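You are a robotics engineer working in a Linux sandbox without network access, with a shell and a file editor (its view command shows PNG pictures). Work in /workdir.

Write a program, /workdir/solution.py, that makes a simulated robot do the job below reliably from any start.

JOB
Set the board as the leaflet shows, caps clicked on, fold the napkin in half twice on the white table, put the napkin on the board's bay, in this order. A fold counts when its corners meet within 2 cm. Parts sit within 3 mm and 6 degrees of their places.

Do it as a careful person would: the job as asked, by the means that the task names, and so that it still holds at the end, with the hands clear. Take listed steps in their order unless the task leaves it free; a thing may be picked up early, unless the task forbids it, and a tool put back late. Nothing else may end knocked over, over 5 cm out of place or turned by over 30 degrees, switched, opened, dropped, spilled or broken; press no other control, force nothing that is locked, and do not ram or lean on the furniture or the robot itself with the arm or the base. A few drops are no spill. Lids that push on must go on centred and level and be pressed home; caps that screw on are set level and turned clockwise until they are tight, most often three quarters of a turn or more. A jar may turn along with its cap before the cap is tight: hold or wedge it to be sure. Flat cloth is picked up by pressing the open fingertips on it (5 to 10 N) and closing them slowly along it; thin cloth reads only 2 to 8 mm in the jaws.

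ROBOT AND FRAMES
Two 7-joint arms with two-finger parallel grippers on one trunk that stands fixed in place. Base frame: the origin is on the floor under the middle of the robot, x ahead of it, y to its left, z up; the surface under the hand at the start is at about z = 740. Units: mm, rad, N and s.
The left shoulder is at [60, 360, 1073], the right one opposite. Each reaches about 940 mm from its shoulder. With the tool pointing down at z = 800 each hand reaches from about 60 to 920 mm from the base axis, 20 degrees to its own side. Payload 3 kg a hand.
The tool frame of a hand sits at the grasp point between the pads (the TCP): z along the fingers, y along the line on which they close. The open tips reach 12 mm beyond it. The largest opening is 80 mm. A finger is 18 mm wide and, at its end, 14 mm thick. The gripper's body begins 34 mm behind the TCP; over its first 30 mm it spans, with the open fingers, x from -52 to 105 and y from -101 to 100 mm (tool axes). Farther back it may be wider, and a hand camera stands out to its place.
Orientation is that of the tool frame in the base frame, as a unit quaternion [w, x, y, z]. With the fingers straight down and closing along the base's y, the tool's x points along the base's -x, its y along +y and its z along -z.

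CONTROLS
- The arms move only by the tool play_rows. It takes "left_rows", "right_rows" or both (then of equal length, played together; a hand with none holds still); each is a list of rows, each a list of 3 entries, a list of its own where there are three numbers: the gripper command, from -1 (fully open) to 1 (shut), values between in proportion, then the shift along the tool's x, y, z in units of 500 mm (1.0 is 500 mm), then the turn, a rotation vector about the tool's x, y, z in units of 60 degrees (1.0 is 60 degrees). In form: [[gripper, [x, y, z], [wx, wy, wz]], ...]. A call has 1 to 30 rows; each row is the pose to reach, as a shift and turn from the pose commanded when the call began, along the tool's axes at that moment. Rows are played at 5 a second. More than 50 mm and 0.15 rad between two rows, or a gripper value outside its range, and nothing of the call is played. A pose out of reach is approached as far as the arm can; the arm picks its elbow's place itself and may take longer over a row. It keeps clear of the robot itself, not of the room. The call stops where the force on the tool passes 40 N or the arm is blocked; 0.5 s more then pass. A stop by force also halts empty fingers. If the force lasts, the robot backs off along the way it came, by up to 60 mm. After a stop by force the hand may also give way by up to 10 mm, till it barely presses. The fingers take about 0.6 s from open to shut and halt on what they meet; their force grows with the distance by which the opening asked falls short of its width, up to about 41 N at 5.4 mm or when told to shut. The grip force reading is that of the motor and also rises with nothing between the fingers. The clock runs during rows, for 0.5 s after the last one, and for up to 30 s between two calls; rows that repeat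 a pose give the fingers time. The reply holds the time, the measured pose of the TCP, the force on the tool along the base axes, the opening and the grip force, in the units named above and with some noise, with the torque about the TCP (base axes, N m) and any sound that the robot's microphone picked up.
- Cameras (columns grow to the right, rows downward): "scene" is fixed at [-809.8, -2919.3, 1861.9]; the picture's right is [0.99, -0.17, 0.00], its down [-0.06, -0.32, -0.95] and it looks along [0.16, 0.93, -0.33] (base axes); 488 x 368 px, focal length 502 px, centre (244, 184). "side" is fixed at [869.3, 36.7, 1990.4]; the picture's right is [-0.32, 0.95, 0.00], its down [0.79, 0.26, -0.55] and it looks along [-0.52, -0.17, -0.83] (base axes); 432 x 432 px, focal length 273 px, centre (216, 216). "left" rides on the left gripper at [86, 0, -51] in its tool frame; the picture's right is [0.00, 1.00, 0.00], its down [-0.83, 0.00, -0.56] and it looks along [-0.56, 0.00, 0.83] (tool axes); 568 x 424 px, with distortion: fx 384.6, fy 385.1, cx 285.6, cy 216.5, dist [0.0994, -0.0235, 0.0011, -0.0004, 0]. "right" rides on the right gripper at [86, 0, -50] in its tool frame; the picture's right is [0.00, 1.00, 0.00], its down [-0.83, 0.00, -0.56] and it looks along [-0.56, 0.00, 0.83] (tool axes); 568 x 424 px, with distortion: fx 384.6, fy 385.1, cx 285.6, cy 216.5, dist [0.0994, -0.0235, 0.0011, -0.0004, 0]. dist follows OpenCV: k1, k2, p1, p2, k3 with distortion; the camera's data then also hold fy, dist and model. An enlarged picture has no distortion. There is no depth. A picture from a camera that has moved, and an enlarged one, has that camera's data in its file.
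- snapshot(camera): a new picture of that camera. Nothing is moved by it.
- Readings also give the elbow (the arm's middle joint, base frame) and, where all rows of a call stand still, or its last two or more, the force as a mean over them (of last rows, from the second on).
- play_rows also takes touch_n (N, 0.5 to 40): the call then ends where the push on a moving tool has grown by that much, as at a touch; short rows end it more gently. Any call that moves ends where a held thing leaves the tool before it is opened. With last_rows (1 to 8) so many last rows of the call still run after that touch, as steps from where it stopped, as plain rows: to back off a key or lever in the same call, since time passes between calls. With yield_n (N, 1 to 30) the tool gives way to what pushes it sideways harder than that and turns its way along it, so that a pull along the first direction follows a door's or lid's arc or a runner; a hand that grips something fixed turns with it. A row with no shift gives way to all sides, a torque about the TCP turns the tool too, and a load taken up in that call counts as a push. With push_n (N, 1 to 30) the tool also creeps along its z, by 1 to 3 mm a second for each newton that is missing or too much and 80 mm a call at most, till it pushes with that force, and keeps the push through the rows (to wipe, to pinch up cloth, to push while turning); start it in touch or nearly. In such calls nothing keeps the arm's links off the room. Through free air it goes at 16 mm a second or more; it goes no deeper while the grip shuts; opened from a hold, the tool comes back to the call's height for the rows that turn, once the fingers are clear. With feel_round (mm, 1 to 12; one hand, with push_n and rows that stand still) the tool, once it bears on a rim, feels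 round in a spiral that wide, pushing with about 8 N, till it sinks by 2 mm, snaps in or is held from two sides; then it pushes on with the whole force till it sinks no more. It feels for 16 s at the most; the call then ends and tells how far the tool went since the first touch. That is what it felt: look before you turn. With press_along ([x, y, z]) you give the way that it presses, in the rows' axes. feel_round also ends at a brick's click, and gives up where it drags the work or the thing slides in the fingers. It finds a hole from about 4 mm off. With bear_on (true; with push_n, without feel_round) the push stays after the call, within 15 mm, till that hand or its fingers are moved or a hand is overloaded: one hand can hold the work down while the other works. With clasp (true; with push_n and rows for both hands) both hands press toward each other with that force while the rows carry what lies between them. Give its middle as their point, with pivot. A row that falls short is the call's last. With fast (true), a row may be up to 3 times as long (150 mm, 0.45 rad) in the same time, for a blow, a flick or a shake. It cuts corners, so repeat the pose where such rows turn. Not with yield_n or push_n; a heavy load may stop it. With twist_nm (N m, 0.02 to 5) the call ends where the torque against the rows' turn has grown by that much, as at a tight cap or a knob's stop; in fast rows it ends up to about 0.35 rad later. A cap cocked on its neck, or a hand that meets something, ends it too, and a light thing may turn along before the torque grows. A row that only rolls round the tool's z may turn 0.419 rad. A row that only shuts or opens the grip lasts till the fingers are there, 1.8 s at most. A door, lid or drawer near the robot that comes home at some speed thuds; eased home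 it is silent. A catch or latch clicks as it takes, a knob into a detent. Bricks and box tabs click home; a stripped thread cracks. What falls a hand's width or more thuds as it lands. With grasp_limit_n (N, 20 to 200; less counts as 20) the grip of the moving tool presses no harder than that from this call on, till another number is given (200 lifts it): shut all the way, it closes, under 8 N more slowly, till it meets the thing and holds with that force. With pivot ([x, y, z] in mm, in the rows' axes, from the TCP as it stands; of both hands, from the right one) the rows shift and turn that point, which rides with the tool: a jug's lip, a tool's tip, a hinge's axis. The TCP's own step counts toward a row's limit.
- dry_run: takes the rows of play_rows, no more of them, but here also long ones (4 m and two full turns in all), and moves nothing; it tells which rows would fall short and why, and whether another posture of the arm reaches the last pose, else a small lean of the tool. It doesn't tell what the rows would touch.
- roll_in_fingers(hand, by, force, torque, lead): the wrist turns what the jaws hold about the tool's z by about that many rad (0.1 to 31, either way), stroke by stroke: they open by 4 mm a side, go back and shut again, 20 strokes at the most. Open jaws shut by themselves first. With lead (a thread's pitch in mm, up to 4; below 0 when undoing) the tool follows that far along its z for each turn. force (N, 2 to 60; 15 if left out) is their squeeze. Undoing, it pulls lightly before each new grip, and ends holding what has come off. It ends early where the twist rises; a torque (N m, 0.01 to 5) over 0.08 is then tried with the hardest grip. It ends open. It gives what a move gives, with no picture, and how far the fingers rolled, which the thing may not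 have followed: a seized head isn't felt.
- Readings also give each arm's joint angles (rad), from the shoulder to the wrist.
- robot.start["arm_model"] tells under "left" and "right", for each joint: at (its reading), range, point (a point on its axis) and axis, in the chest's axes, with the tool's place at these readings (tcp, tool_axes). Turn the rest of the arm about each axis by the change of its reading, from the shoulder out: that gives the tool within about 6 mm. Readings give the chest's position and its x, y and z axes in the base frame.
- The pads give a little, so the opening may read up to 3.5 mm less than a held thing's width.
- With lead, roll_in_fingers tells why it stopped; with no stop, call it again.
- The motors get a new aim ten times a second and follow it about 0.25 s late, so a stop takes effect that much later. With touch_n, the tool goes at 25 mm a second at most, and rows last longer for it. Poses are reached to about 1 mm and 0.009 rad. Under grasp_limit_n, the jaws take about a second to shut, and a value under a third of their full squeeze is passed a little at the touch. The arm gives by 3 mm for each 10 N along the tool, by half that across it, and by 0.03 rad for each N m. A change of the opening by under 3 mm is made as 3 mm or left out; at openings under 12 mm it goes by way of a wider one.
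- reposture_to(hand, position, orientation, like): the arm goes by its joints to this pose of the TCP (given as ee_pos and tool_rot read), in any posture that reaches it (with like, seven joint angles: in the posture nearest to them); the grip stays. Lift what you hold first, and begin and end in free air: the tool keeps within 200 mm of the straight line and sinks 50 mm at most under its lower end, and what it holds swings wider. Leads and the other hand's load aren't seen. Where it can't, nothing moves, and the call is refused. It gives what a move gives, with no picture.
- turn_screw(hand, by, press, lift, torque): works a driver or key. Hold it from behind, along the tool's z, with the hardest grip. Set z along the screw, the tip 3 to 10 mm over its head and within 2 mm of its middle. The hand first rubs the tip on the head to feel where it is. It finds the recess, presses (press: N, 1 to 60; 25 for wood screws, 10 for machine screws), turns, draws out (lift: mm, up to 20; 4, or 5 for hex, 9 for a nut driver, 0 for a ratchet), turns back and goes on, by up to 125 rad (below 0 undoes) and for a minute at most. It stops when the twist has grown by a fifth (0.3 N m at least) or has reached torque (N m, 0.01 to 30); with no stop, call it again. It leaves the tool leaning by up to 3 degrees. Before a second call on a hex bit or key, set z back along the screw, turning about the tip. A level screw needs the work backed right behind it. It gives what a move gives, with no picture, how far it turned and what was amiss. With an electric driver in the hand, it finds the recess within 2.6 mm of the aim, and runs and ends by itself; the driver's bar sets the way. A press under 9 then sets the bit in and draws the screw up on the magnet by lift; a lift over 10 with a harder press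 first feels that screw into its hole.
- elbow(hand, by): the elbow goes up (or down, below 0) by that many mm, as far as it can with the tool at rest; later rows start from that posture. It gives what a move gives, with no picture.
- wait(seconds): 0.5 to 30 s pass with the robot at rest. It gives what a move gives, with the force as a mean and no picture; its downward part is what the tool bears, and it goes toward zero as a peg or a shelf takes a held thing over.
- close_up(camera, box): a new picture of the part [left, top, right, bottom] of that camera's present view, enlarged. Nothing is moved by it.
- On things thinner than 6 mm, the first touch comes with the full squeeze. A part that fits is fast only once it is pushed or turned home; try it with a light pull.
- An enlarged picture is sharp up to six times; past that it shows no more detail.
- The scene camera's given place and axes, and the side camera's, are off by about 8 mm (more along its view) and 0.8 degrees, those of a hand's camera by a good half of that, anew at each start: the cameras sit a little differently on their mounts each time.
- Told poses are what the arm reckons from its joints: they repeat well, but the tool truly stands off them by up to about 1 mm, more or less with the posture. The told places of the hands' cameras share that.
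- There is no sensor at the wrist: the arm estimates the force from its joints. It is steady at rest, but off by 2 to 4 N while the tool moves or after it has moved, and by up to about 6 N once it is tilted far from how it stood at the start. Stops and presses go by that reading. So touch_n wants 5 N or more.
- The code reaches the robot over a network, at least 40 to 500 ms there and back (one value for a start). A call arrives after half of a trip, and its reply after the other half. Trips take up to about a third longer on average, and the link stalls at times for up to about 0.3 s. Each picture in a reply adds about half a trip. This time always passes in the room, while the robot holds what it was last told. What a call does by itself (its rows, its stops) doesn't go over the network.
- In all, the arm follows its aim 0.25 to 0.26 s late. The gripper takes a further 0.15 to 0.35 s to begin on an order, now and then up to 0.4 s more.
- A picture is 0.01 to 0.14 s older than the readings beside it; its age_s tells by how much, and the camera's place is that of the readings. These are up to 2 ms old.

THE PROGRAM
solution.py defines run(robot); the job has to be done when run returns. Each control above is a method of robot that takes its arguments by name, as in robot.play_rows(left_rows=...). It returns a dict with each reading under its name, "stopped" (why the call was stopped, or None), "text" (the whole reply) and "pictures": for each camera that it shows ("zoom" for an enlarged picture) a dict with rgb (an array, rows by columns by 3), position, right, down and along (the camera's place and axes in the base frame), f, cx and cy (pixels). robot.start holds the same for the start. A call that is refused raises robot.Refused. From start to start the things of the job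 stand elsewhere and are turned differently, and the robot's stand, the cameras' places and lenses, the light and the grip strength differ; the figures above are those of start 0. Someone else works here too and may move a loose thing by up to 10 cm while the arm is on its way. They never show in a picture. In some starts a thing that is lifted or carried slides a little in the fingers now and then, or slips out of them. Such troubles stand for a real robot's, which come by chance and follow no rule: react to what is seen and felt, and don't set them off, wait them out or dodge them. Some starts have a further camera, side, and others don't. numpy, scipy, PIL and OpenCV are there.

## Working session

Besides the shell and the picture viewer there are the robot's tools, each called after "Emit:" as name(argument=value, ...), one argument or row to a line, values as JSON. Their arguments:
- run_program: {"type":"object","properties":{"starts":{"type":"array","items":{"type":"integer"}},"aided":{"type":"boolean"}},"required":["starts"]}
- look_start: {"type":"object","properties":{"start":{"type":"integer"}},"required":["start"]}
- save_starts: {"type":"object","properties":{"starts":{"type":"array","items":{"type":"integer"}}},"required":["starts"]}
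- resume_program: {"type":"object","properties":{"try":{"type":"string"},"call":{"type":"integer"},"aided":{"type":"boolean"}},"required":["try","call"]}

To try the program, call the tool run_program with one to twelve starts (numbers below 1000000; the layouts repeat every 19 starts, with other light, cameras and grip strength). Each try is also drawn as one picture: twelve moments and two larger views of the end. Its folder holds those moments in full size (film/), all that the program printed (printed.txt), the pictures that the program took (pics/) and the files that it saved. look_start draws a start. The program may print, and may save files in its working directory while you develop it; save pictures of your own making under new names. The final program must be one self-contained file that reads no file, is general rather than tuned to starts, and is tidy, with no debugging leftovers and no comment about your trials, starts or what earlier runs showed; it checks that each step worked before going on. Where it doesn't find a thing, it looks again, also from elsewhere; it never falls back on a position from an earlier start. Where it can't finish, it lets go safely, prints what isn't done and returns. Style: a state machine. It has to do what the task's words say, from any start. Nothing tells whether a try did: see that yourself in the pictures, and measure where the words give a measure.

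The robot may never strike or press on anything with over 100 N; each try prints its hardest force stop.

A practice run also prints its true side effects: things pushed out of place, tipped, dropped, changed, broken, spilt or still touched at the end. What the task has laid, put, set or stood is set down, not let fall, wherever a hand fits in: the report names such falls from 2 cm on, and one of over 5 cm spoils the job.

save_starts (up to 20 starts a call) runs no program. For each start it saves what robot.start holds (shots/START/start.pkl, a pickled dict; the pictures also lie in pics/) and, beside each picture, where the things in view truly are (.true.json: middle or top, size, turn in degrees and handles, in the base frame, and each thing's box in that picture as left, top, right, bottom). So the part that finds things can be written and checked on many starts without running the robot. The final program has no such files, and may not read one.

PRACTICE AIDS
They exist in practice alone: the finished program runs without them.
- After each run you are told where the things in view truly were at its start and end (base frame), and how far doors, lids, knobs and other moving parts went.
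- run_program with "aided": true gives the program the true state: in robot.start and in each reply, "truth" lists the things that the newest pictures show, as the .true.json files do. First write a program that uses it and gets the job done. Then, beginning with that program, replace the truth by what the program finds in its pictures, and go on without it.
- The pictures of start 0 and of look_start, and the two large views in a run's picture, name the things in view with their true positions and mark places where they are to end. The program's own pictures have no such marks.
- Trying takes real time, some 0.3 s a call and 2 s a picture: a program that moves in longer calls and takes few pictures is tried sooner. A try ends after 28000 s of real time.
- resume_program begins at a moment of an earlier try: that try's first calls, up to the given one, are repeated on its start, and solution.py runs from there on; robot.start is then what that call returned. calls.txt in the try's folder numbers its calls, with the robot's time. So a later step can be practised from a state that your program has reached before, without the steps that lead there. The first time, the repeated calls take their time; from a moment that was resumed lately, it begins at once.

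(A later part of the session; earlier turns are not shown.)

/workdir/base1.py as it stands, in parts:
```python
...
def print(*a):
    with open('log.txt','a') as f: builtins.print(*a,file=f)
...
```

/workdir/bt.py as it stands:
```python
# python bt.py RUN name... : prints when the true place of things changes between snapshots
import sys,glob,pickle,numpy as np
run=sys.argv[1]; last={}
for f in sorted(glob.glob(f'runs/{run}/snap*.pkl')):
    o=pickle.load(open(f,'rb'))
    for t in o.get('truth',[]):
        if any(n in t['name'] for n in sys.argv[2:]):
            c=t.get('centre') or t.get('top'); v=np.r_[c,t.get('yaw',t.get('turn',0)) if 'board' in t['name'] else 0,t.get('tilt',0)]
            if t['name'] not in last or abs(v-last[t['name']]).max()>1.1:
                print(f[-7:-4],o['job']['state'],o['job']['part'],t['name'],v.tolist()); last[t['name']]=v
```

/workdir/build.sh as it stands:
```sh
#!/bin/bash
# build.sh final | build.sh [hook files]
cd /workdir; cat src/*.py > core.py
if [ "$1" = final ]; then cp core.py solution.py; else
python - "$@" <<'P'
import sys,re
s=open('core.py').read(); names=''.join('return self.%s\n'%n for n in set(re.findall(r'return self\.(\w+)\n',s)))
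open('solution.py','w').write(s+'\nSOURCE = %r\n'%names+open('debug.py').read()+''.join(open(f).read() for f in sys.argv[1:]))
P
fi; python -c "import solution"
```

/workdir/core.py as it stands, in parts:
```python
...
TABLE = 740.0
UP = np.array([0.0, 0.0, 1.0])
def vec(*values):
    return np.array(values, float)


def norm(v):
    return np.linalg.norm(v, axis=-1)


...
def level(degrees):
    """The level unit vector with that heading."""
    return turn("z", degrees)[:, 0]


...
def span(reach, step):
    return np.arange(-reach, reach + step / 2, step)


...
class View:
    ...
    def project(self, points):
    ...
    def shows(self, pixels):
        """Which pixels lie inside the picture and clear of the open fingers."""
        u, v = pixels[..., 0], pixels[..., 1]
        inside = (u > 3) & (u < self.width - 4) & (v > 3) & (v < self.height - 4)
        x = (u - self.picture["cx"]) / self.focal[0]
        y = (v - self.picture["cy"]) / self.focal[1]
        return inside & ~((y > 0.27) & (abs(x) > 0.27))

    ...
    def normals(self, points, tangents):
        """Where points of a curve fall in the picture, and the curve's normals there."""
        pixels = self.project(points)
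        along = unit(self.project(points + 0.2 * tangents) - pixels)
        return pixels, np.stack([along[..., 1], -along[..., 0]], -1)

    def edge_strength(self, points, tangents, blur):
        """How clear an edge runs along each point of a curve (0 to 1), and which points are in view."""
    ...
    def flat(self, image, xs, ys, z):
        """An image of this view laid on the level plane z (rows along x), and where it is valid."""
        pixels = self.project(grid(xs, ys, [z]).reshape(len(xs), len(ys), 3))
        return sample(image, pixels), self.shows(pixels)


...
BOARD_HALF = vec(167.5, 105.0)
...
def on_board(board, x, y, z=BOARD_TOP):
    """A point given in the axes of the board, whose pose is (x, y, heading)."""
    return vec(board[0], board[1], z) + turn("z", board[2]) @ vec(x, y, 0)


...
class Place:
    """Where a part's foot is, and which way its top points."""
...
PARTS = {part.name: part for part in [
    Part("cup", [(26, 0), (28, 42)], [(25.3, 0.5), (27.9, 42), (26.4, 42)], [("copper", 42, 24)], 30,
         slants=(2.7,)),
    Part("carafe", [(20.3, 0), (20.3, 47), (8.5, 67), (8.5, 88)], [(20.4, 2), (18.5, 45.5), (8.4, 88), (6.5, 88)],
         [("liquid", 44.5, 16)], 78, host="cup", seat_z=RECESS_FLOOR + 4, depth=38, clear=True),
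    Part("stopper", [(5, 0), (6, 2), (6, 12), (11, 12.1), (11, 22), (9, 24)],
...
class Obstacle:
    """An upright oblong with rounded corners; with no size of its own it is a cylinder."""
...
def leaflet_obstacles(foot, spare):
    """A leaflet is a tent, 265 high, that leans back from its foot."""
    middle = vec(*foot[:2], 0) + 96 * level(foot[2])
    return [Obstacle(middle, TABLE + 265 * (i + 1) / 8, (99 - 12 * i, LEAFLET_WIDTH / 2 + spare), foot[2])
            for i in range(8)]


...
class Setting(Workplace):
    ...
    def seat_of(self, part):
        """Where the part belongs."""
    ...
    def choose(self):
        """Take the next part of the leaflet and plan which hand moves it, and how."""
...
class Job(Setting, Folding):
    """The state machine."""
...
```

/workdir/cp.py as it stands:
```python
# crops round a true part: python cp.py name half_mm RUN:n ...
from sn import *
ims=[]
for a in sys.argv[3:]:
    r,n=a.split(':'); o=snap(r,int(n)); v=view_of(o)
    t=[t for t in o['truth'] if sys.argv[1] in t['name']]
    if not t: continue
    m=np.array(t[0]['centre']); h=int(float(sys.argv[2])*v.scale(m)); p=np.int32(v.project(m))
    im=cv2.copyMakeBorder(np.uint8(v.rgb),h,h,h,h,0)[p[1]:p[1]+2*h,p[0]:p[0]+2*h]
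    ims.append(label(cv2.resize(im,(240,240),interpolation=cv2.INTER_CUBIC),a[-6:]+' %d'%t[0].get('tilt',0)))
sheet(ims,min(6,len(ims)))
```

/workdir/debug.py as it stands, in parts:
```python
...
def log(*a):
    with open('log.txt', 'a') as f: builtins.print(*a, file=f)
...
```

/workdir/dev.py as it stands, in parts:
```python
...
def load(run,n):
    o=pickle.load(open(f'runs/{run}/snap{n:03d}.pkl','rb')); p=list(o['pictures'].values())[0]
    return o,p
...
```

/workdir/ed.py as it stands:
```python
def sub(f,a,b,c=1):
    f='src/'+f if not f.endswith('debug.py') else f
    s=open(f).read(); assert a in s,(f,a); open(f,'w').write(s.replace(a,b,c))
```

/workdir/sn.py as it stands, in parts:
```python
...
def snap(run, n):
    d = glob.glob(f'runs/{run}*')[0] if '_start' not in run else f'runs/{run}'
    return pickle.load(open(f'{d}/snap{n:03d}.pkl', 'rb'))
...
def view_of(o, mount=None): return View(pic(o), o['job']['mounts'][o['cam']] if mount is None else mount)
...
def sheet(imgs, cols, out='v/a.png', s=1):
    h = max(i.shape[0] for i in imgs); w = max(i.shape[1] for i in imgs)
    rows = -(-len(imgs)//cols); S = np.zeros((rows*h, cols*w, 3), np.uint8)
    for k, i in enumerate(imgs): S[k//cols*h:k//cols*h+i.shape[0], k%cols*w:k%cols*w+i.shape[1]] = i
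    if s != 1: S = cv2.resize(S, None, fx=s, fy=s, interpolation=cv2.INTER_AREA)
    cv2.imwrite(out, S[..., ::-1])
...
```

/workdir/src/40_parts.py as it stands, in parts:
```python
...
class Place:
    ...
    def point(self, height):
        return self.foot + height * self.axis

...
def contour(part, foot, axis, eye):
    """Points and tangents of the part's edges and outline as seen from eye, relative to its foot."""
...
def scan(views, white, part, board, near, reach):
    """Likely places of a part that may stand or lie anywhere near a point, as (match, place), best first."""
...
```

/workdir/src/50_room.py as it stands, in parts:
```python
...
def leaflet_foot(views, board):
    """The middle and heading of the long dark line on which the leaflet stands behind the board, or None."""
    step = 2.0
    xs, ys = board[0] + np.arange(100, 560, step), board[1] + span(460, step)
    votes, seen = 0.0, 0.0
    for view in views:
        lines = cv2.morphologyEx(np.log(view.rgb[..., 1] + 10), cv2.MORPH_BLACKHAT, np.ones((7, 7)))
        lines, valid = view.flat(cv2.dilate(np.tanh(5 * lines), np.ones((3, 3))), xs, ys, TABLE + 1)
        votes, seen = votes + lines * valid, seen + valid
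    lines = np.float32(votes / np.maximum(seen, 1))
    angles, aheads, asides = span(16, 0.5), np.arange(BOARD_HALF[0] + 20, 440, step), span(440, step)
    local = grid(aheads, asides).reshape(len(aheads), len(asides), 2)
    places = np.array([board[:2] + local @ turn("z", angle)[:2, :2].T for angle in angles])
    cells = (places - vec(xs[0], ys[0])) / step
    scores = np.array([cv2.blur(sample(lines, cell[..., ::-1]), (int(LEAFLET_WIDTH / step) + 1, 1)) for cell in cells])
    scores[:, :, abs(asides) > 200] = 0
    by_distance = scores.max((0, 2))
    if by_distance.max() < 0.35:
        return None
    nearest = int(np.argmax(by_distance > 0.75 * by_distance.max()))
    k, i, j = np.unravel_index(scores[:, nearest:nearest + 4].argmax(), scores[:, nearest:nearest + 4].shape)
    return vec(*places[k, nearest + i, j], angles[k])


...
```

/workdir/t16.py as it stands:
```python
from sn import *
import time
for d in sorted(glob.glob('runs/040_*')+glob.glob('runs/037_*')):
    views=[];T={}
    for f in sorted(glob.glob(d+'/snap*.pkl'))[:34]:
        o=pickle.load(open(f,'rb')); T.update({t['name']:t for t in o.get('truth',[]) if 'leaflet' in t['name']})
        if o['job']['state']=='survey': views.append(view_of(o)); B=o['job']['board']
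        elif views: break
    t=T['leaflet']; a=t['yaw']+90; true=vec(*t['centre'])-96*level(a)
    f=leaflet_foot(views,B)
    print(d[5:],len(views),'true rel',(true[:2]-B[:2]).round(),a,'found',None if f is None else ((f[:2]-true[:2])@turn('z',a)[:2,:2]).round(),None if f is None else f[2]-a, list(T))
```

```bash
cd /workdir; cat > t17.py <<'E'
from sn import *
d='runs/'+sys.argv[1]
views=[]
for f in sorted(glob.glob(d+'/snap*.pkl'))[:34]:
    o=pickle.load(open(f,'rb'))
    if o['job']['state']=='survey': views.append(view_of(o)); board=o['job']['board']
    elif views: break
step=2.0
xs, ys = board[0] + np.arange(-230, 560, step), board[1] + span(660, step)
votes, seen, rgb = 0.0, 0.0, 0.0
for view in views:
    lines = cv2.morphologyEx(np.log(view.rgb[..., 1] + 10), cv2.MORPH_BLACKHAT, np.ones((7, 7)))
    lines, valid = view.flat(cv2.dilate(np.tanh(5 * lines), np.ones((3, 3))), xs, ys, TABLE + 1)
    votes, seen = votes + lines * valid, seen + valid
    rgb = rgb + view.flat(view.rgb, xs, ys, TABLE+1)[0]*valid[...,None]
lines = np.float32(votes / np.maximum(seen, 1))
sheet([np.uint8(np.dstack([lines*255]*3))[::-1,::-1].copy(), np.uint8(rgb/np.maximum(seen,1)[...,None])[::-1,::-1].copy()],2)
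E
python t17.py 040_start776
```

```text
(no output)
```

View /workdir/v/a.png

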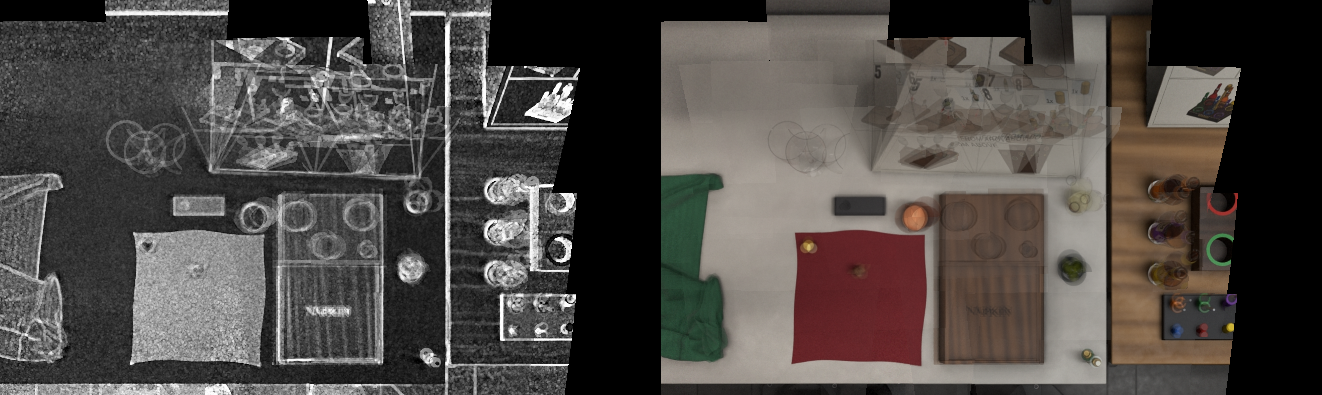

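```bash
cd /workdir; cp -r src src_v4; cat ed.py; python - <<'E'
from ed import sub
sub('50_room.py','''        lines = cv2.morphologyEx(np.log(view.rgb[..., 1] + 10), cv2.MORPH_BLACKHAT, np.ones((7, 7)))
''','''        shade = np.log(cv2.GaussianBlur(view.rgb.mean(2), (0, 0), 0.7) + 10)
        lines = cv2.morphologyEx(shade, cv2.MORPH_BLACKHAT, np.ones((7, 7)))
''')
sub('50_room.py','''    scores[:, :, abs(asides) > 200] = 0
    by_distance = scores.max((0, 2))
    if by_distance.max() < 0.35:
        return None
''','''    scores[:, 6:] -= scores[:, :-6].copy()
    scores[:, :6] = scores[:, :, abs(asides - 50) > 120] = 0
    by_distance = scores.max((0, 2))
    print(by_distance.max().round(2), end=' ')
    if by_distance.max() < 0.2:
        return None
''')
sub('50_room.py','np.arange(BOARD_HALF[0] + 20, 440, step)','np.arange(BOARD_HALF[0] + 10, 440, step)')
E
./build.sh; python t16.py
```

```text
def sub(f,a,b,c=1):
    f='src/'+f if not f.endswith('debug.py') else f
    s=open(f).read(); assert a in s,(f,a); open(f,'w').write(s.replace(a,b,c))
0.78 037_start647 6 true rel [280. 105.] -7.0 found [2. 2.] 0.0 ['leaflet']
0.66 037_start648 6 true rel [266.  23.] 1.0 found [-1. -0.] 0.0 ['leaflet']
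0.82 037_start649 13 true rel [261.  21.] 8.0 found [-0. -0.] 0.5 ['leaflet']
0.86 037_start650 13 true rel [307.  97.] -1.0 found [ 2. -1.] 0.0 ['leaflet']
0.72 037_start651 13 true rel [278.  63.] -4.0 found [-1.  2.] 0.0 ['leaflet']
0.66 037_start653 6 true rel [279.  26.] -3.0 found [0. 3.] -0.5 ['leaflet']
0.79 037_start654 6 true rel [226. 104.] -5.0 found [1. 0.] -0.5 ['leaflet']
0.88 037_start655 6 true rel [270.  13.] -5.0 found [2. 0.] 0.5 ['leaflet']
0.79 037_start656 6 true rel [280.  62.] 12.0 found [1. 3.] 0.0 ['leaflet']
0.25 037_start662 13 true rel [208.  31.] -2.0 found [4. 4.] -0.5 ['leaflet']
0.67 040_start762 6 true rel [265.  21.] 1.0 found [-0.  2.] 0.0 ['leaflet']
0.8 040_start763 13 true rel [262.  21.] 8.0 found [ 1. -0.] 0.5 ['leaflet']
0.73 040_start765 13 true rel [275.  63.] -4.0 found [1. 3.] 0.5 ['leaflet']
0.58 040_start767 6 true rel [280.  25.] -3.0 found [2. 4.] -0.5 ['leaflet']
0.81 040_start768 6 true rel [225. 102.] -5.0 found [2. 3.] -0.5 ['leaflet']
0.82 040_start769 6 true rel [270.  13.] -5.0 found [1. 2.] 0.5 ['leaflet']
0.77 040_start770 6 true rel [279.  63.] 12.0 found [1. 4.] -0.5 ['leaflet']
0.73 040_start772 13 true rel [ 303. -520.] 0.0 found [-13. 541.] 2.5 ['leaflet']
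0.72 040_start773 13 true rel [271.  43.] 2.0 found [2. 6.] -1.0 ['leaflet']
0.87 040_start775 6 true rel [295.  10.] 3.0 found [ 1. -2.] 0.5 ['leaflet']
0.28 040_start776 13 true rel [207.  30.] -2.0 found [5. 3.] 0.0 ['leaflet']
0.8 040_start778 6 true rel [268.  54.] -2.0 found [0. 3.] -0.5 ['leaflet']
```

```bash
cd /workdir; python - <<'E'
from ed import sub
sub('50_room.py',"    print(by_distance.max().round(2), end=' ')\n","")
sub('50_room.py',"by_distance.max() < 0.2:","by_distance.max() < 0.15:")
E
cat > mklay.py <<'E'
import glob,pickle,re,json,numpy as np
FULL = {'cup': 'copper cup', 'carafe': 'small carafe', 'stopper': 'carafe stopper', 'glass': 'small martini glass', 'dish': 'olive dish', 'atomiser': 'vermouth atomiser', 'cap': 'atomiser cap','board':'martini board','leaflet':'leaflet','holder':'small holder','napkin':'napkin','shirt':'green t-shirt'}
L={n:{} for n in range(19)}
def add(n,T):
    for k,v in FULL.items():
        for t in T:
            if t['name']==v and k not in L[n]:
                if k=='leaflet' and 'board' in L[n] and t['centre'][1]-L[n]['board']['centre'][1]<-300: continue
                L[n][k]=t
for d in sorted(glob.glob('runs/03[1-9]_*')+glob.glob('runs/040_*')+glob.glob('runs/0[23][09]_*'),reverse=True):
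    n=int(d.split('start')[1])%19
    for f in sorted(glob.glob(d+'/snap*.pkl'))[:19]:
        add(n,pickle.load(open(f,'rb')).get('truth',[]))
for f in glob.glob('shots/*/**/*.true.json',recursive=True):
    j=json.load(open(f)); add(int(f.split('/')[1])%19, j if isinstance(j,list) else j['things'])
pickle.dump(L,open('layouts.pkl','wb'))
for n,l in L.items():
    B=np.array(l['board']['centre'][:2]); print(n,B,' '.join(f"{k}{np.int32(np.array(l[k]['centre'][:2])-B).tolist()}" if k in l else k+'???' for k in FULL if k not in('board','shirt')).replace(', ',','))
E
python mklay.py
```

```text
0 [ 515. -160.] cup[137,157] carafe[262,-179] stopper[250,339] glass[160,382] dish[-64,-151] atomiser[-131,-170] cap[206,-30] leaflet[412,24] holder[145,264] napkin[-37,265]
1 [ 565. -110.] cup[197,162] carafe[209,-80] stopper[207,349] glass[144,389] dish[3,-149] atomiser[216,-144] cap[39,154] leaflet[376,92] holder[145,264] napkin[-37,265]
2 [ 565. -210.] cup[213,184] carafe[210,-102] stopper[197,11] glass[220,344] dish[142,-204] atomiser[61,-177] cap[67,139] leaflet[361,24] holder[145,264] napkin[-57,319]
3 [665. -60.] cup[170,163] carafe[182,-154] stopper[51,267] glass[190,465] dish[-33,-153] atomiser[-124,-168] cap[201,-71] leaflet[356,35] holder[145,264] napkin[-37,265]
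4 [ 615. -110.] cup[218,243] carafe[-121,-146] stopper[54,241] glass[179,490] dish[62,-223] atomiser[-175,-195] cap[2,224] leaflet[404,96] holder[145,264] napkin[-37,265]
5 [ 565. -160.] cup[204,159] carafe[212,61] stopper[162,449] glass[252,331] dish[-18,-173] atomiser[-127,-195] cap[217,322] leaflet[372,56] holder[152,284] napkin[-48,273]
6 [ 565. -210.] cup[166,164] carafe[149,-164] stopper[172,394] glass[249,444] dish[-92,-177] atomiser[-4,-195] cap[233,223] leaflet[381,17] holder[145,264] napkin[-44,306]
7 [ 465. -210.] cup[215,218] carafe[168,-173] stopper[66,420] glass[251,380] dish[-40,-178] atomiser[91,-165] cap[123,375] leaflet[376,21] holder[138,298] napkin[-59,275]
8 [ 615. -160.] cup[152,164] carafe[-47,-152] stopper[56,169] glass[58,442] dish[275,-170] atomiser[15,-164] cap[229,357] leaflet[321,95] holder[145,264] napkin[-37,265]
9 [ 615. -110.] cup[208,168] carafe[80,-153] stopper[229,280] glass[168,378] dish[167,-158] atomiser[-166,-140] cap[46,301] leaflet[366,6] holder[145,264] napkin[-37,265]
10 [ 615. -160.] cup[157,156] carafe[88,-183] stopper[205,215] glass[162,425] dish[-56,-216] atomiser[164,-154] cap[15,136] leaflet[373,84] holder[145,264] napkin[-34,338]
11 [ 515. -160.] cup[159,159] carafe[227,-199] stopper[20,269] glass[118,459] dish[-8,-175] atomiser[132,-144] cap[211,-26] leaflet[381,70] holder[145,264] napkin[-37,265]
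12 [565. -10.] cup[74,464] carafe[217,-102] stopper[46,312] glass[248,390] dish[85,-174] atomiser[-78,-169] cap[56,199] leaflet[386,22] holder[145,264] napkin[-37,265]
13 [ 565. -210.] cup[216,113] carafe[82,-170] stopper[233,220] glass[186,440] dish[156,-159] atomiser[-92,-184] cap[32,229] leaflet[368,48] holder[145,264] napkin[-37,265]
14 [ 565. -110.] cup[111,510] carafe[166,-163] stopper[178,164] glass[237,389] dish[25,-166] atomiser[-52,-189] cap[43,221] leaflet[325,29] holder[145,264] napkin[-37,265]
15 [ 615. -160.] cup[67,439] carafe[174,-169] stopper[142,166] glass[190,374] dish[16,-154] atomiser[-169,-154] cap[92,246] leaflet[390,14] holder[145,264] napkin[-37,265]
16 [ 465. -160.] cup[122,153] carafe[153,-173] stopper[15,268] glass[231,359] dish[19,-161] atomiser[-157,-196] cap[65,364] leaflet[303,28] holder[145,264] napkin[-37,265]
17 [ 515. -210.] cup[131,504] carafe[-82,-152] stopper[126,381] glass[243,299] dish[-156,-158] atomiser[193,-209] cap[127,428] leaflet[389,16] holder[145,264] napkin[-53,276]
18 [615. -60.] cup[135,169] carafe[70,-151] stopper[52,131] glass[142,432] dish[-91,-198] atomiser[215,-164] cap[222,321] leaflet[363,50] holder[145,264] napkin[-43,324]
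```

```bash
cd /workdir; ./build.sh; cat > ps.py <<'E'
# offline planner simulation on the true layouts
import pickle,sys,time,numpy as np
from core import *
np.set_printoptions(suppress=True, precision=0, linewidth=220)
L=pickle.load(open('layouts.pkl','rb'))
class R: start={}
def make(n):
    l=L[n]; j=Job(R()); j.board=B=vec(*l['board']['centre'][:2],0)
    a=l['leaflet']['yaw']+90; foot=vec(*(vec(*l['leaflet']['centre'])-96*level(a))[:2],a)
    j.fixed=leaflet_obstacles(foot,12)+leaflet_obstacles(vec(*on_board(B,295,-520)[:2],0),5)+[Obstacle(on_board(B,0,-800),TABLE+108,(600,490),0)]
    j.fixed+=[Obstacle(vec(*l['holder']['centre'][:2]),TABLE+12,(19,52),0),Obstacle(on_board(B,25,590),TABLE+35,(184,54),0)]
    for k in PARTS: j.places[k]=Place(vec(*l[k]['centre'][:2],TABLE),UP)
    j.park=lambda h:None; j.arms.can_follow=lambda *a:True; j.doubtful=set(); j.surveyed=True
    return j
def play(j,out):
    for _ in range(20):
        if len(j.home)==7: return True
        s=j.choose()
        if s.__name__!='approach': out.append(f'{j.part.name}:{s.__name__.upper()}'); return False
        p=j.plan; out.append(f"{j.part.name}{'' if p.final else '*'}:{p.hand[0]}{p.cost:.0f}/{p.pick[4]:.0f}")
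        j.places[j.part.name]=j.seat_of(j.part) if p.final else p.goal
        if p.final: j.home.append(j.part.name)
if __name__=='__main__':
    for n in map(int,sys.argv[1:] or range(19)):
        out=[]; t=time.time(); ok=play(make(n),out); print(n,ok,' '.join(out),'%.0fs'%(time.time()-t))
E
python ps.py
```

```text
0 True cup:r1/0 carafe:r0/0 stopper*:l24/0 stopper:r7/0 glass:l0/0 dish:r14/0 atomiser:l3/7 cap:r16/0 20s
1 True cup:l7/21 carafe:r0/0 stopper:l32/14 glass:l0/0 dish:r15/0 atomiser:r4/14 cap:r16/0 16s
2 True cup:r5/14 carafe:r0/0 stopper:r7/0 glass:l4/14 dish:r14/0 atomiser:r3/0 cap:r22/0 15s
3 False cup*:l29/21 cup:r2/0 carafe:r4/14 stopper*:l22/0 stopper:r8/0 glass:l4/14 dish:r14/0 atomiser:r3/0 cap:FETCH 18s
4 True cup*:l26/14 cup:r0/0 carafe:r0/0 stopper:r10/7 glass:l2/7 dish:r16/0 atomiser:r6/14 cap:r14/0 21s
5 True cup:r9/14 carafe:r0/0 stopper*:l22/0 stopper:r7/0 glass:l2/7 dish:r13/0 atomiser:r4/0 cap:l23/14 19s
6 True cup:r4/0 carafe:r0/0 stopper*:l24/0 stopper:r7/0 glass:l4/14 dish:r11/0 atomiser:r4/0 cap:r28/21 18s
7 True cup:r3/0 carafe:r0/0 stopper:r7/0 glass:l0/0 dish:r11/0 atomiser:r5/14 cap:r17/0 20s
8 False cup:r14/14 carafe:r0/0 stopper:r7/0 glass:l5/14 dish:FETCH 12s
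9 True cup*:l28/21 cup:r0/0 carafe:r0/0 stopper*:l32/14 stopper:r7/0 glass:l2/7 dish:r13/0 atomiser:r4/14 cap*:l23/0 cap:r14/0 21s
10 True cup:r9/14 carafe:r0/0 stopper*:l37/21 stopper:r7/0 glass:l5/14 dish:r15/0 atomiser:r5/0 cap:r18/0 17s
11 True cup:r3/0 carafe:r2/0 stopper:r7/0 glass:l0/0 dish:r12/0 atomiser:r6/0 cap:r16/0 17s
12 True cup:l0/0 carafe:r0/0 stopper:l7/0 glass:l0/0 dish:r12/0 atomiser:l2/0 cap:l14/0 19s
13 True cup:r4/7 carafe:r0/0 stopper:r22/21 glass:l4/14 dish:r13/0 atomiser:r3/0 cap:r14/0 15s
14 True cup:l15/21 carafe:r0/0 stopper:l17/21 glass:l0/0 dish:r14/0 atomiser:r3/0 cap:r14/0 18s
15 True cup*:l22/0 cup:r1/0 carafe:r0/0 stopper:r12/7 glass:l5/14 dish:r14/0 atomiser:r4/0 cap:r20/7 21s
16 True cup:r5/7 carafe:r0/0 stopper:r7/0 glass:l0/0 dish:r12/0 atomiser:l3/0 cap:r14/0 21s
17 True cup*:l27/0 cup:r0/0 carafe:r0/0 stopper:r12/7 glass:l1/0 dish:l19/7 atomiser:r7/14 cap*:l23/0 cap:r14/0 24s
18 True cup:r13/21 carafe:r0/0 stopper:r10/0 glass:l1/0 dish:r14/0 atomiser:r4/7 cap:l18/7 18s
```

```bash
cd /workdir; for d in runs/03[1-9]_* runs/040_*; do grep -H "FAIL" $d/log.txt | head -1 | cut -c6-110; done; grep -l "gf=0\.[0-9]* *$" /dev/null; echo; for d in runs/03[3-9]_* runs/040_*; do awk -v d=$d '/^STATE/{st=$2" "$3} /gf=/{ if (st ~ /carry|align|set_down/) { match($0,/gf=[0-9.]+/); g=substr($0,RSTART+3,RLENGTH-3)+0; if (g<12) print d, st, g }}' $d/log.txt | head -3; done
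```

```text
031_start570/log.txt:FAIL calibrate Failed('there is no way for the left hand')
031_start571/log.txt:FAIL choose Failed('no hand gets at the stopper')
031_start572/log.txt:FAIL choose Failed('no hand gets at the stopper')
031_start573/log.txt:FAIL calibrate Failed('the left camera does not agree with the board')
031_start574/log.txt:FAIL choose Failed('no hand gets at the stopper')
031_start575/log.txt:FAIL calibrate Failed('the left camera does not agree with the board')
032_start576/log.txt:FAIL release Failed('the right hand cannot reach its goal')
032_start578/log.txt:FAIL release Failed('the right hand cannot reach its goal')
032_start579/log.txt:FAIL release Failed('the right hand cannot reach its goal')
032_start580/log.txt:FAIL find_board Failed('the board is not to be seen')
032_start581/log.txt:FAIL find_board Failed('the board is not to be seen')
032_start582/log.txt:FAIL release Failed('the left hand cannot reach its goal')
033_start583/log.txt:FAIL carry Dropped('it slipped out of the fingers')
033_start586/log.txt:FAIL grasp Dropped('it slipped out of the fingers')
033_start587/log.txt:FAIL grasp Failed('the right hand cannot reach its goal')
035_start577/log.txt:FAIL inspect Failed('the cap did not stay where it was put')
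035_start590/log.txt:FAIL press Failed('the left hand cannot press the stopper')
035_start591/log.txt:FAIL grasp Failed('the stopper is not under the fingers')
036_start608/log.txt:FAIL check_second_fold Failed('the second fold is not true')
036_start614/log.txt:FAIL check_first_fold Failed('the first fold is not true')
036_start633/log.txt:FAIL check_first_fold Failed('the first fold is not true')
037_start647/log.txt:FAIL pinch_middle Failed('the fingers did not take one clean pleat')
037_start649/log.txt:FAIL approach Failed('the stopper is not where it was seen')
037_start650/log.txt:FAIL approach Failed('the stopper is not where it was seen')
037_start651/log.txt:FAIL approach Failed('the stopper is not where it was seen')
037_start653/log.txt:FAIL grasp Failed('the dish is not under the fingers')
037_start654/log.txt:FAIL approach Failed('the stopper is not where it was seen')
037_start655/log.txt:FAIL approach Failed('the stopper is not where it was seen')
037_start656/log.txt:FAIL approach Failed('the stopper is not where it was seen')
037_start662/log.txt:FAIL approach Failed('the stopper is not where it was seen')
038_start663/log.txt:FAIL pinch_middle Failed('the fingers did not take one clean pleat')
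038_start665/log.txt:FAIL pinch_middle Failed('the fingers did not take one clean pleat')
038_start670/log.txt:FAIL fetch Failed('no hand gets at the cap')
038_start682/log.txt:FAIL pinch_middle Failed('the fingers did not take one clean pleat')
038_start684/log.txt:FAIL pinch_middle Failed('the fingers did not take one clean pleat')
038_start689/log.txt:FAIL pinch_middle Failed('the fingers did not take one clean pleat')
038_start690/log.txt:FAIL pinch_middle Failed('the fingers did not take one clean pleat')
038_start691/log.txt:FAIL pinch_middle Failed('the fingers did not take one clean pleat')
038_start701/log.txt:FAIL pinch_middle Failed('the fingers did not take one clean pleat')
038_start710/log.txt:FAIL pinch_middle Failed('the fingers did not take one clean pleat')
039_start703/log.txt:FAIL pinch_middle Failed('the fingers did not take one clean pleat') ([3.6, 2.3],)
039_start722/log.txt:FAIL pinch_middle Failed('the fingers did not take one clean pleat') ([4.0, 2.5],)
039_start729/log.txt:FAIL pinch_end Failed('the fingers did not take both layers cleanly') (4.1,)
039_start748/log.txt:FAIL pinch_end Failed('the fingers did not take both layers cleanly') (4.5,)
040_start763/log.txt:FAIL inspect Failed('the cup did not stay where it was put') (array([-2.6,  4.1,  0.
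040_start768/log.txt:FAIL fetch Failed('no hand gets at the dish') 
040_start769/log.txt:FAIL grasp Failed('the stopper is not under the fingers') (array([0.4, 0. , 0. ]), 0
040_start770/log.txt:FAIL grasp Failed('the dish is not under the fingers') (array([-3.3,  3.8,  0. ]), 0
040_start772/log.txt:FAIL align Failed('the board is not where it was') 
040_start773/log.txt:FAIL carry Dropped('it slipped out of the fingers') 
040_start775/log.txt:FAIL grasp Failed('the stopper is not under the fingers') (array([2.5, 4. , 0. ]), 0
040_start776/log.txt:FAIL fetch Failed('no hand gets at the carafe') 

runs/033_start583 carry cup 0
runs/040_start763 carry stopper 0.2
runs/040_start772 carry glass 0.3
runs/040_start773 carry stopper 0
```

```bash
cd /workdir; N="copper carafe martini\ glass dish atomiser"; for r in 037_start653 040_start770; do python bt.py $r dish | head -4; done; python bt.py 040_start773 stopper; grep -B8 -A14 "FAIL carry Dropped" runs/040_start773/log.txt | cut -c1-200; python - <<'E'
# any part that jumped on the table before it was picked
import glob,pickle,numpy as np
for d in sorted(glob.glob('runs/037_*')+glob.glob('runs/040_*')+glob.glob('runs/03[35]_*')):
    last={}
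    for f in sorted(glob.glob(d+'/snap*.pkl')):
        o=pickle.load(open(f,'rb'))
        for t in o.get('truth',[]):
            if 'centre' not in t: continue
            c=np.array(t['centre']); n=t['name']
            if n=='leaflet': continue
            if n in last and 15<np.linalg.norm(c[:2]-last[n][:2])<130 and o['job']['state'] in('approach','grasp','examine','look_at_napkin','pinch_middle','survey') and n!='napkin': print(d[5:],f[-7:-4],o['job']['state'],o['job']['part'],n,last[n],c,t.get('tilt'))
            last[n]=c
E
```

```text
001 find_board None olive dish [425.0, -388.0, 753.0, 0.0, 0.0]
037 grasp dish olive dish [369.0, -350.0, 753.0, 0.0, 0.0]
042 align dish olive dish [531.0, -205.0, 798.0, 0.0, 0.0]
043 inspect dish olive dish [531.0, -204.0, 766.0, 0.0, 0.0]
001 find_board None olive dish [559.0, -376.0, 753.0, 0.0, 0.0]
043 grasp dish olive dish [619.0, -321.0, 753.0, 0.0, 0.0]
050 align dish olive dish [682.0, -154.0, 798.0, 0.0, 4.0]
051 align dish olive dish [680.0, -153.0, 798.0, 0.0, 4.0]
001 find_board None carafe stopper [798.0, 10.0, 752.0, 0.0, 0.0]
038 search stopper carafe stopper [774.0, 5.0, 750.0, 0.0, 63.0]
044 align stopper carafe stopper [691.0, -269.0, 881.0, 0.0, 1.0]
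045 inspect stopper carafe stopper [692.0, -271.0, 847.0, 0.0, 0.0]
STATE grasp stopper t=233 real=335
  t=234.3 [3]  r [798.0, 12.6, 802.3] F=[-0.7, 0.8, 0.0] T=[-0.04, -0.11, -0.15] w=55.8 gf=0.1
  SHOT 37 right grasp [798.0, 10.0, 752.0] tilt 0
  t=236.9 [9] {'touch_n': 8} r [799.3, 12.3, 759.9] F=[-0.5, 0.2, 0.2] T=[0.21, -0.1, -0.17] w=38.1 gf=0.0
  t=238.8 [2] {'grasp_limit_n': 28} r [799.3, 12.3, 759.9] F=[-0.4, 0.2, 0.1] T=[0.19, -0.09, -0.18] w=21.1 gf=24.3
NOTE grasp stopper [0.31, -0.24, 0.0] 0.38
STATE carry stopper t=239 real=347
  t=240.7 [8]  r [799.1, 12.0, 810.4] F=[-0.7, 0.6, -1.3] T=[0.19, -0.37, -0.16] w=15.2 gf=0.0 STOP stopped in row 8 (right hand): the held thing left the tool; the commanded pose is now the measured 
FAIL carry Dropped('it slipped out of the fingers') 
STATE recover stopper t=241 real=352
  t=242.9 [2]  r [798.0, 11.8, 810.2] F=[-0.6, 0.0, -0.8] T=[0.26, -0.37, -0.17] w=27.3 gf=0.0
  t=244.5 [5]  r [798.0, 11.5, 870.1] F=[0.4, -0.5, -2.0] T=[0.31, -0.21, -0.09] w=27.3 gf=0.1
STATE choose stopper t=244 real=358
STATE search stopper t=244 real=358
  t=249.4 [21]  r [419.7, -579.8, 1039.2] F=[0.0, 0.5, -1.3] T=[0.0, -0.18, -0.03] w=27.3 gf=0.1
  t=253.3 [16]  l [746.8, 102.5, 1020.5] F=[-1.7, 0.4, -0.3] T=[0.03, -0.3, -0.25] w=80.0 gf=0.1
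  t=254.3 [2]  l [746.7, 103.0, 1020.5] F=[-1.7, 0.6, -0.3] T=[-0.02, -0.31, -0.26] w=80.0 gf=0.0
  SHOT 38 left search [774.0, 5.0, 750.0] tilt 63
  t=257.7 [13]  l [696.4, -6.2, 1019.9] F=[-2.0, 1.5, -0.5] T=[0.07, -0.16, -0.03] w=80.0 gf=0.0
  t=258.8 [2]  l [696.4, -6.1, 1019.9] F=[-2.1, 1.3, -0.4] T=[0.07, -0.16, -0.03] w=80.0 gf=0.1
  SHOT 39 left search [774.0, 5.0, 750.0] tilt 63
NOTE search stopper 0.47 [775.17, 5.59, 749.82] [-0.88, -0.18, 0.44]
STATE choose stopper t=259 real=386
035_start591 028 grasp stopper carafe stopper [ 762. -199.  752.] [ 791. -144.  750.] 63
037_start653 037 grasp dish olive dish [ 425. -388.  753.] [ 369. -350.  753.] 0
037_start662 047 grasp dish olive dish [ 484. -321.  753.] [ 420. -346.  753.] 0
040_start769 034 grasp stopper carafe stopper [844. 170. 752.] [827.  89. 750.] 63
040_start770 043 grasp dish olive dish [ 559. -376.  753.] [ 619. -321.  753.] 0
040_start775 034 grasp stopper carafe stopper [757.   6. 752.] [816. -56. 750.] 63
```

```bash
cd /workdir; grep -E "SHOT|STATE (search|examine|fetch)" runs/040_start775/log.txt | sed -n '30,60p' | cut -c1-80 | grep -n "" | head -30; python cp.py stopper 40 040_start775:35 040_start775:37 040_start775:38 040_start775:39 040_start775:40 040_start775:43 040_start775:44 040_start775:45 040_start775:46 040_start769:37 040_start769:39 040_start769:40
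```

```text
1:  SHOT 30 right inspect [740.0, -222.0, 801.0] tilt 0
2:STATE examine stopper t=209 real=291
3:  SHOT 31 left examine [757.0, 6.0, 752.0] tilt 0
4:  SHOT 32 left examine [757.0, 6.0, 752.0] tilt 0
5:  SHOT 33 right approach [757.0, 6.0, 752.0] tilt 0
6:  SHOT 34 right grasp [816.0, -56.0, 750.0] tilt 63
7:STATE search stopper t=247 real=363
8:  SHOT 35 left search [816.0, -56.0, 750.0] tilt 63
9:  SHOT 36 left search [816.0, -56.0, 750.0] tilt 63
10:STATE examine stopper t=261 real=391
11:  SHOT 37 right examine [816.0, -56.0, 750.0] tilt 63
12:  SHOT 38 right examine [816.0, -56.0, 750.0] tilt 63
13:STATE fetch stopper t=280 real=480
14:STATE search stopper t=310 real=524
15:  SHOT 39 right search [552.0, -158.0, 763.0] tilt 63
16:  SHOT 40 right search [552.0, -158.0, 763.0] tilt 63
17:STATE examine stopper t=319 real=545
18:  SHOT 41 right examine [552.0, -158.0, 763.0] tilt 63
19:  SHOT 42 right examine [552.0, -158.0, 763.0] tilt 63
20:STATE search stopper t=340 real=575
21:  SHOT 43 right search [552.0, -158.0, 763.0] tilt 63
22:  SHOT 44 right search [552.0, -158.0, 763.0] tilt 63
23:STATE examine stopper t=350 real=598
24:  SHOT 45 left examine [552.0, -158.0, 763.0] tilt 63
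25:  SHOT 46 left examine [552.0, -158.0, 763.0] tilt 63
26:STATE search stopper t=375 real=639
27:  SHOT 47 right search [552.0, -158.0, 763.0] tilt 63
28:  SHOT 48 right search [552.0, -158.0, 763.0] tilt 63
29:STATE examine stopper t=389 real=670
30:  SHOT 49 left examine [552.0, -158.0, 763.0] tilt 63
```

View /workdir/v/a.png

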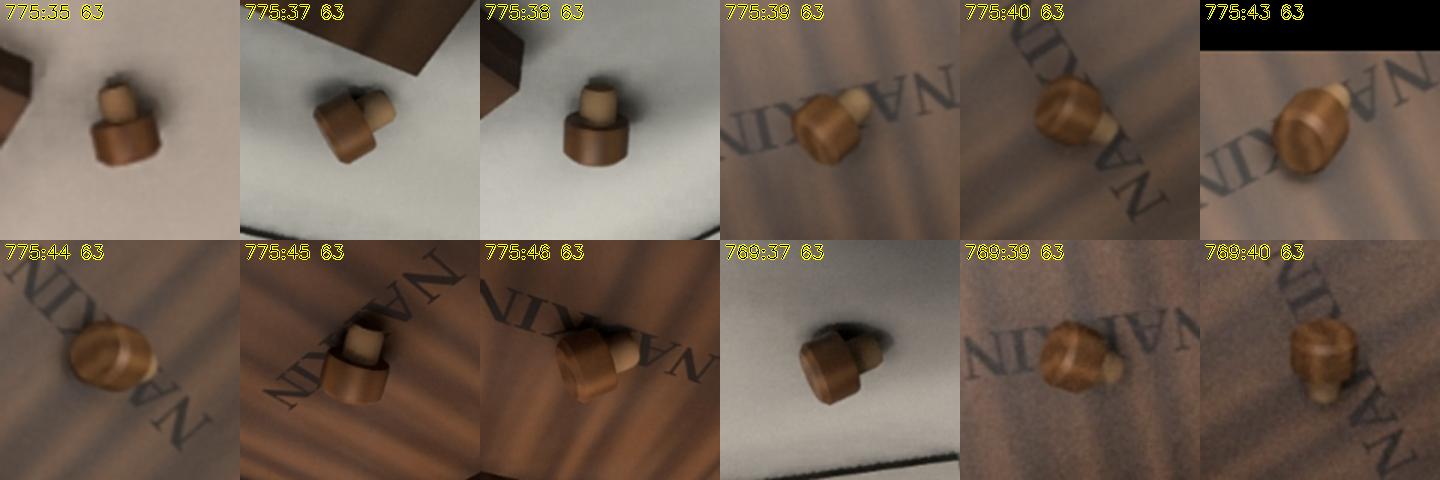

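```bash
cd /workdir; cat > t18.py <<'E'
from sn import *
from multiprocessing import Pool
FULL = {'cup': 'copper cup', 'carafe': 'small carafe', 'stopper': 'carafe stopper', 'glass': 'small martini glass', 'dish': 'olive dish', 'atomiser': 'vermouth atomiser', 'cap': 'atomiser cap'}
def bins(views,part,place):
    out=[]
    for v in views:
        p,t=contour(part,place.foot,place.axis,v.eye)
        s,seen=v.edge_strength(place.foot+p,t,0.8); n=v.normals(place.foot+p,t)[1]
        a=np.degrees(np.arctan2(n[:,1],n[:,0]))%180
        b=[s[seen&(abs((a-c+90)%180-90)<30)].mean() for c in range(0,180,15) if (seen&(abs((a-c+90)%180-90)<30)).sum()>3]
        out.append(min(b) if b else 0)
    return out
jobs=[]
for d in ['040_start775','040_start769','040_start773','040_start763','040_start770','037_start649','037_start655','037_start653']:
    fs=sorted(glob.glob(f'runs/{d}/snap*.pkl')); os_=[pickle.load(open(f,'rb')) for f in fs]; i=0; c=0; T={}
    while i<len(fs)-1:
        o=os_[i]; T.update({t['name']:t for t in o.get('truth',[])})
        if o['job']['state'] in('search','examine') and os_[i+1]['job']['state']==o['job']['state']:
            T.update({t['name']:t for t in os_[i+1].get('truth',[])})
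            if c<7: jobs.append((d,i+1,T[FULL[o['job']['part']]]))
            c+=1; i+=1
        i+=1
def work(a):
    d,n,t=a; os_=[snap(d,n),snap(d,n+1)]; j=os_[0]['job']; views=[view_of(o) for o in os_]; part=PARTS[j['part']]
    c=vec(*t['centre']); 
    if not all(v.shows(v.project(c)) for v in views): return ''
    found=scan(views,j['whites'][os_[0]['cam']],part,j['board'],c+vec(20,10,0)*(j['state']=='search'),140 if j['state']=='search' else 12+part.height/2)
    s=f"{d[-3:]}:{n} {j['state'][:2]} {part.name} t{t['tilt']}"
    k=0
    for sc,p in found:
        near=norm(p.point(part.height/2)-c)<5; ok=near and abs(np.degrees(np.arccos(np.clip(p.axis[2],-1,1)))-t['tilt'])<12
        if k<3 or ok: s+=f" | {'T' if ok else 'n' if near else 'F'} {sc:.2f} "+','.join('%.2f'%b for b in bins(views,part,p))
        k+=1
    return s
with Pool(2) as p:
    for s in p.imap(work,jobs):
        if s: print(s,flush=True)
E
time python t18.py
```

```text
775:31 ex stopper t0 | T 0.52 0.45,0.42 | F 0.27 0.27,0.33 | F 0.27 0.23,0.27
775:35 se stopper t63 | n 0.44 0.36,0.30 | n 0.38 0.23,0.24 | F 0.35 0.21,0.24 | T 0.33 0.20,0.30
775:37 ex stopper t63 | T 0.45 0.20,0.43 | F 0.30 0.13,0.25 | n 0.29 0.16,0.19 | T 0.25 0.12,0.12 | T 0.23 0.08,0.22
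775:39 se stopper t63 | F 0.36 0.00,0.00 | F 0.35 0.00,0.00 | F 0.34 0.11,0.05 | T 0.22 0.18,0.16
775:43 se stopper t63 | T 0.37 0.30,0.24 | T 0.37 0.32,0.27 | F 0.32 0.16,0.15
775:45 ex stopper t63 | n 0.27 0.19,0.10 | F 0.23 0.12,0.12 | F 0.22 0.07,0.09 | T 0.21 0.16,0.11 | T 0.20 0.09,0.03 | T 0.18 0.10,0.10
769:31 ex stopper t0 | T 0.48 0.44,0.40 | n 0.33 0.06,0.22 | n 0.33 0.06,0.20
769:35 se stopper t63 | T 0.40 0.29,0.32 | n 0.38 0.31,0.15 | T 0.37 0.33,0.26 | T 0.33 0.26,0.25 | T 0.33 0.17,0.11 | T 0.30 0.20,0.16
769:37 ex stopper t63 | T 0.43 0.34,0.39 | n 0.34 0.03,0.08 | n 0.32 0.28,0.16 | T 0.30 0.12,0.18 | T 0.25 0.22,0.15 | T 0.24 0.10,0.14
769:39 se stopper t63 | F 0.36 0.00,0.01 | F 0.35 0.01,0.00 | F 0.34 0.01,0.02 | T 0.33 0.26,0.27
769:43 se stopper t63 | F 0.39 0.00,0.00 | T 0.31 0.25,0.24 | F 0.29 0.01,0.00 | T 0.26 0.18,0.21
773:34 ex stopper t0 | T 0.48 0.41,0.46 | n 0.28 0.08,0.13 | n 0.28 0.27,0.08
773:38 se stopper t63 | T 0.47 0.36,0.47 | T 0.46 0.32,0.43 | T 0.40 0.28,0.39 | T 0.34 0.25,0.20 | T 0.29 0.16,0.11 | T 0.29 0.22,0.20
773:40 ex stopper t63 | T 0.50 0.48,0.41 | T 0.49 0.49,0.37 | T 0.33 0.31,0.32 | T 0.29 0.16,0.07
773:51 se glass t0 | T 0.53 0.41,0.38 | F 0.43 0.02,0.00 | F 0.39 0.03,0.13
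773:53 ex glass t0 | T 0.49 0.35,0.37 | n 0.24 0.14,0.12 | F 0.16 0.01,0.03
773:55 se glass t0 | T 0.54 0.40,0.42 | F 0.42 0.02,0.01 | F 0.37 0.04,0.01
773:57 ex glass t0 | F 0.31 0.01,0.00 | T 0.25 0.11,0.06 | F 0.15 0.02,0.02
763:35 se cup t107 | T 0.35 0.33,0.31 | n 0.31 0.28,0.24 | F 0.22 0.28,0.07
763:37 ex cup t107 | T 0.38 0.32,0.29 | n 0.28 0.24,0.23 | F 0.27 0.06,0.01
763:42 ex cup t87 | T 0.39 0.27,0.27 | T 0.28 0.14,0.12 | F 0.27 0.06,0.01
763:47 ex cup t0 | T 0.56 0.46,0.41 | n 0.46 0.29,0.23 | F 0.31 0.33,0.02
763:57 ex stopper t0 | T 0.30 0.24,0.19 | n 0.20 0.19,0.02 | n 0.18 0.20,0.15
763:89 ex cap t0 | T 0.43 0.24,0.50 | T 0.43 0.24,0.51 | n 0.34 0.13,0.34
770:27 ex stopper t0 | T 0.51 0.43,0.46 | F 0.34 0.10,0.19 | F 0.32 0.09,0.16
770:44 se dish t0 | T 0.78 0.76,0.77 | n 0.52 0.59,0.60 | F 0.42 0.46,0.42
770:46 ex dish t0 | T 0.61 0.57,0.50 | n 0.34 0.30,0.31 | F 0.29 0.43,0.00
770:61 ex cap t0 | T 0.59 0.53,0.56 | n 0.50 0.44,0.46 | n 0.34 0.01,0.20
649:47 se stopper t0 | T 0.39 0.37,0.32 | F 0.35 0.12,0.13 | F 0.33 0.04,0.03
655:36 se stopper t0 | T 0.42 0.41,0.36 | F 0.33 0.10,0.12 | F 0.33 0.07,0.03
653:38 se dish t0 | T 0.77 0.74,0.74 | n 0.52 0.61,0.60 | F 0.49 0.44,0.58
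653:49 se cap t88 | T 0.48 0.27,0.23 | T 0.47 0.19,0.17 | T 0.47 0.18,0.16 | T 0.46 0.28,0.20 | T 0.46 0.23,0.12 | T 0.39 0.16,0.07 | T 0.33 0.12,0.11 | T 0.20 0.07,0.16
653:55 se cap t88 | T 0.48 0.24,0.28 | T 0.47 0.27,0.19 | T 0.47 0.28,0.20 | T 0.46 0.19,0.16 | T 0.46 0.24,0.20 | T 0.45 0.18,0.14 | T 0.43 0.19,0.15 | T 0.31 0.19,0.13 | T 0.27 0.15,0.04 | T 0.26 0.12,0.13
653:83 se cap t88 | T 0.48 0.25,0.14 | T 0.46 0.08,0.16 | T 0.45 0.29,0.18 | T 0.42 0.08,0.17
real	1m33.102s
user	2m53.177s
sys	0m1.300s
```

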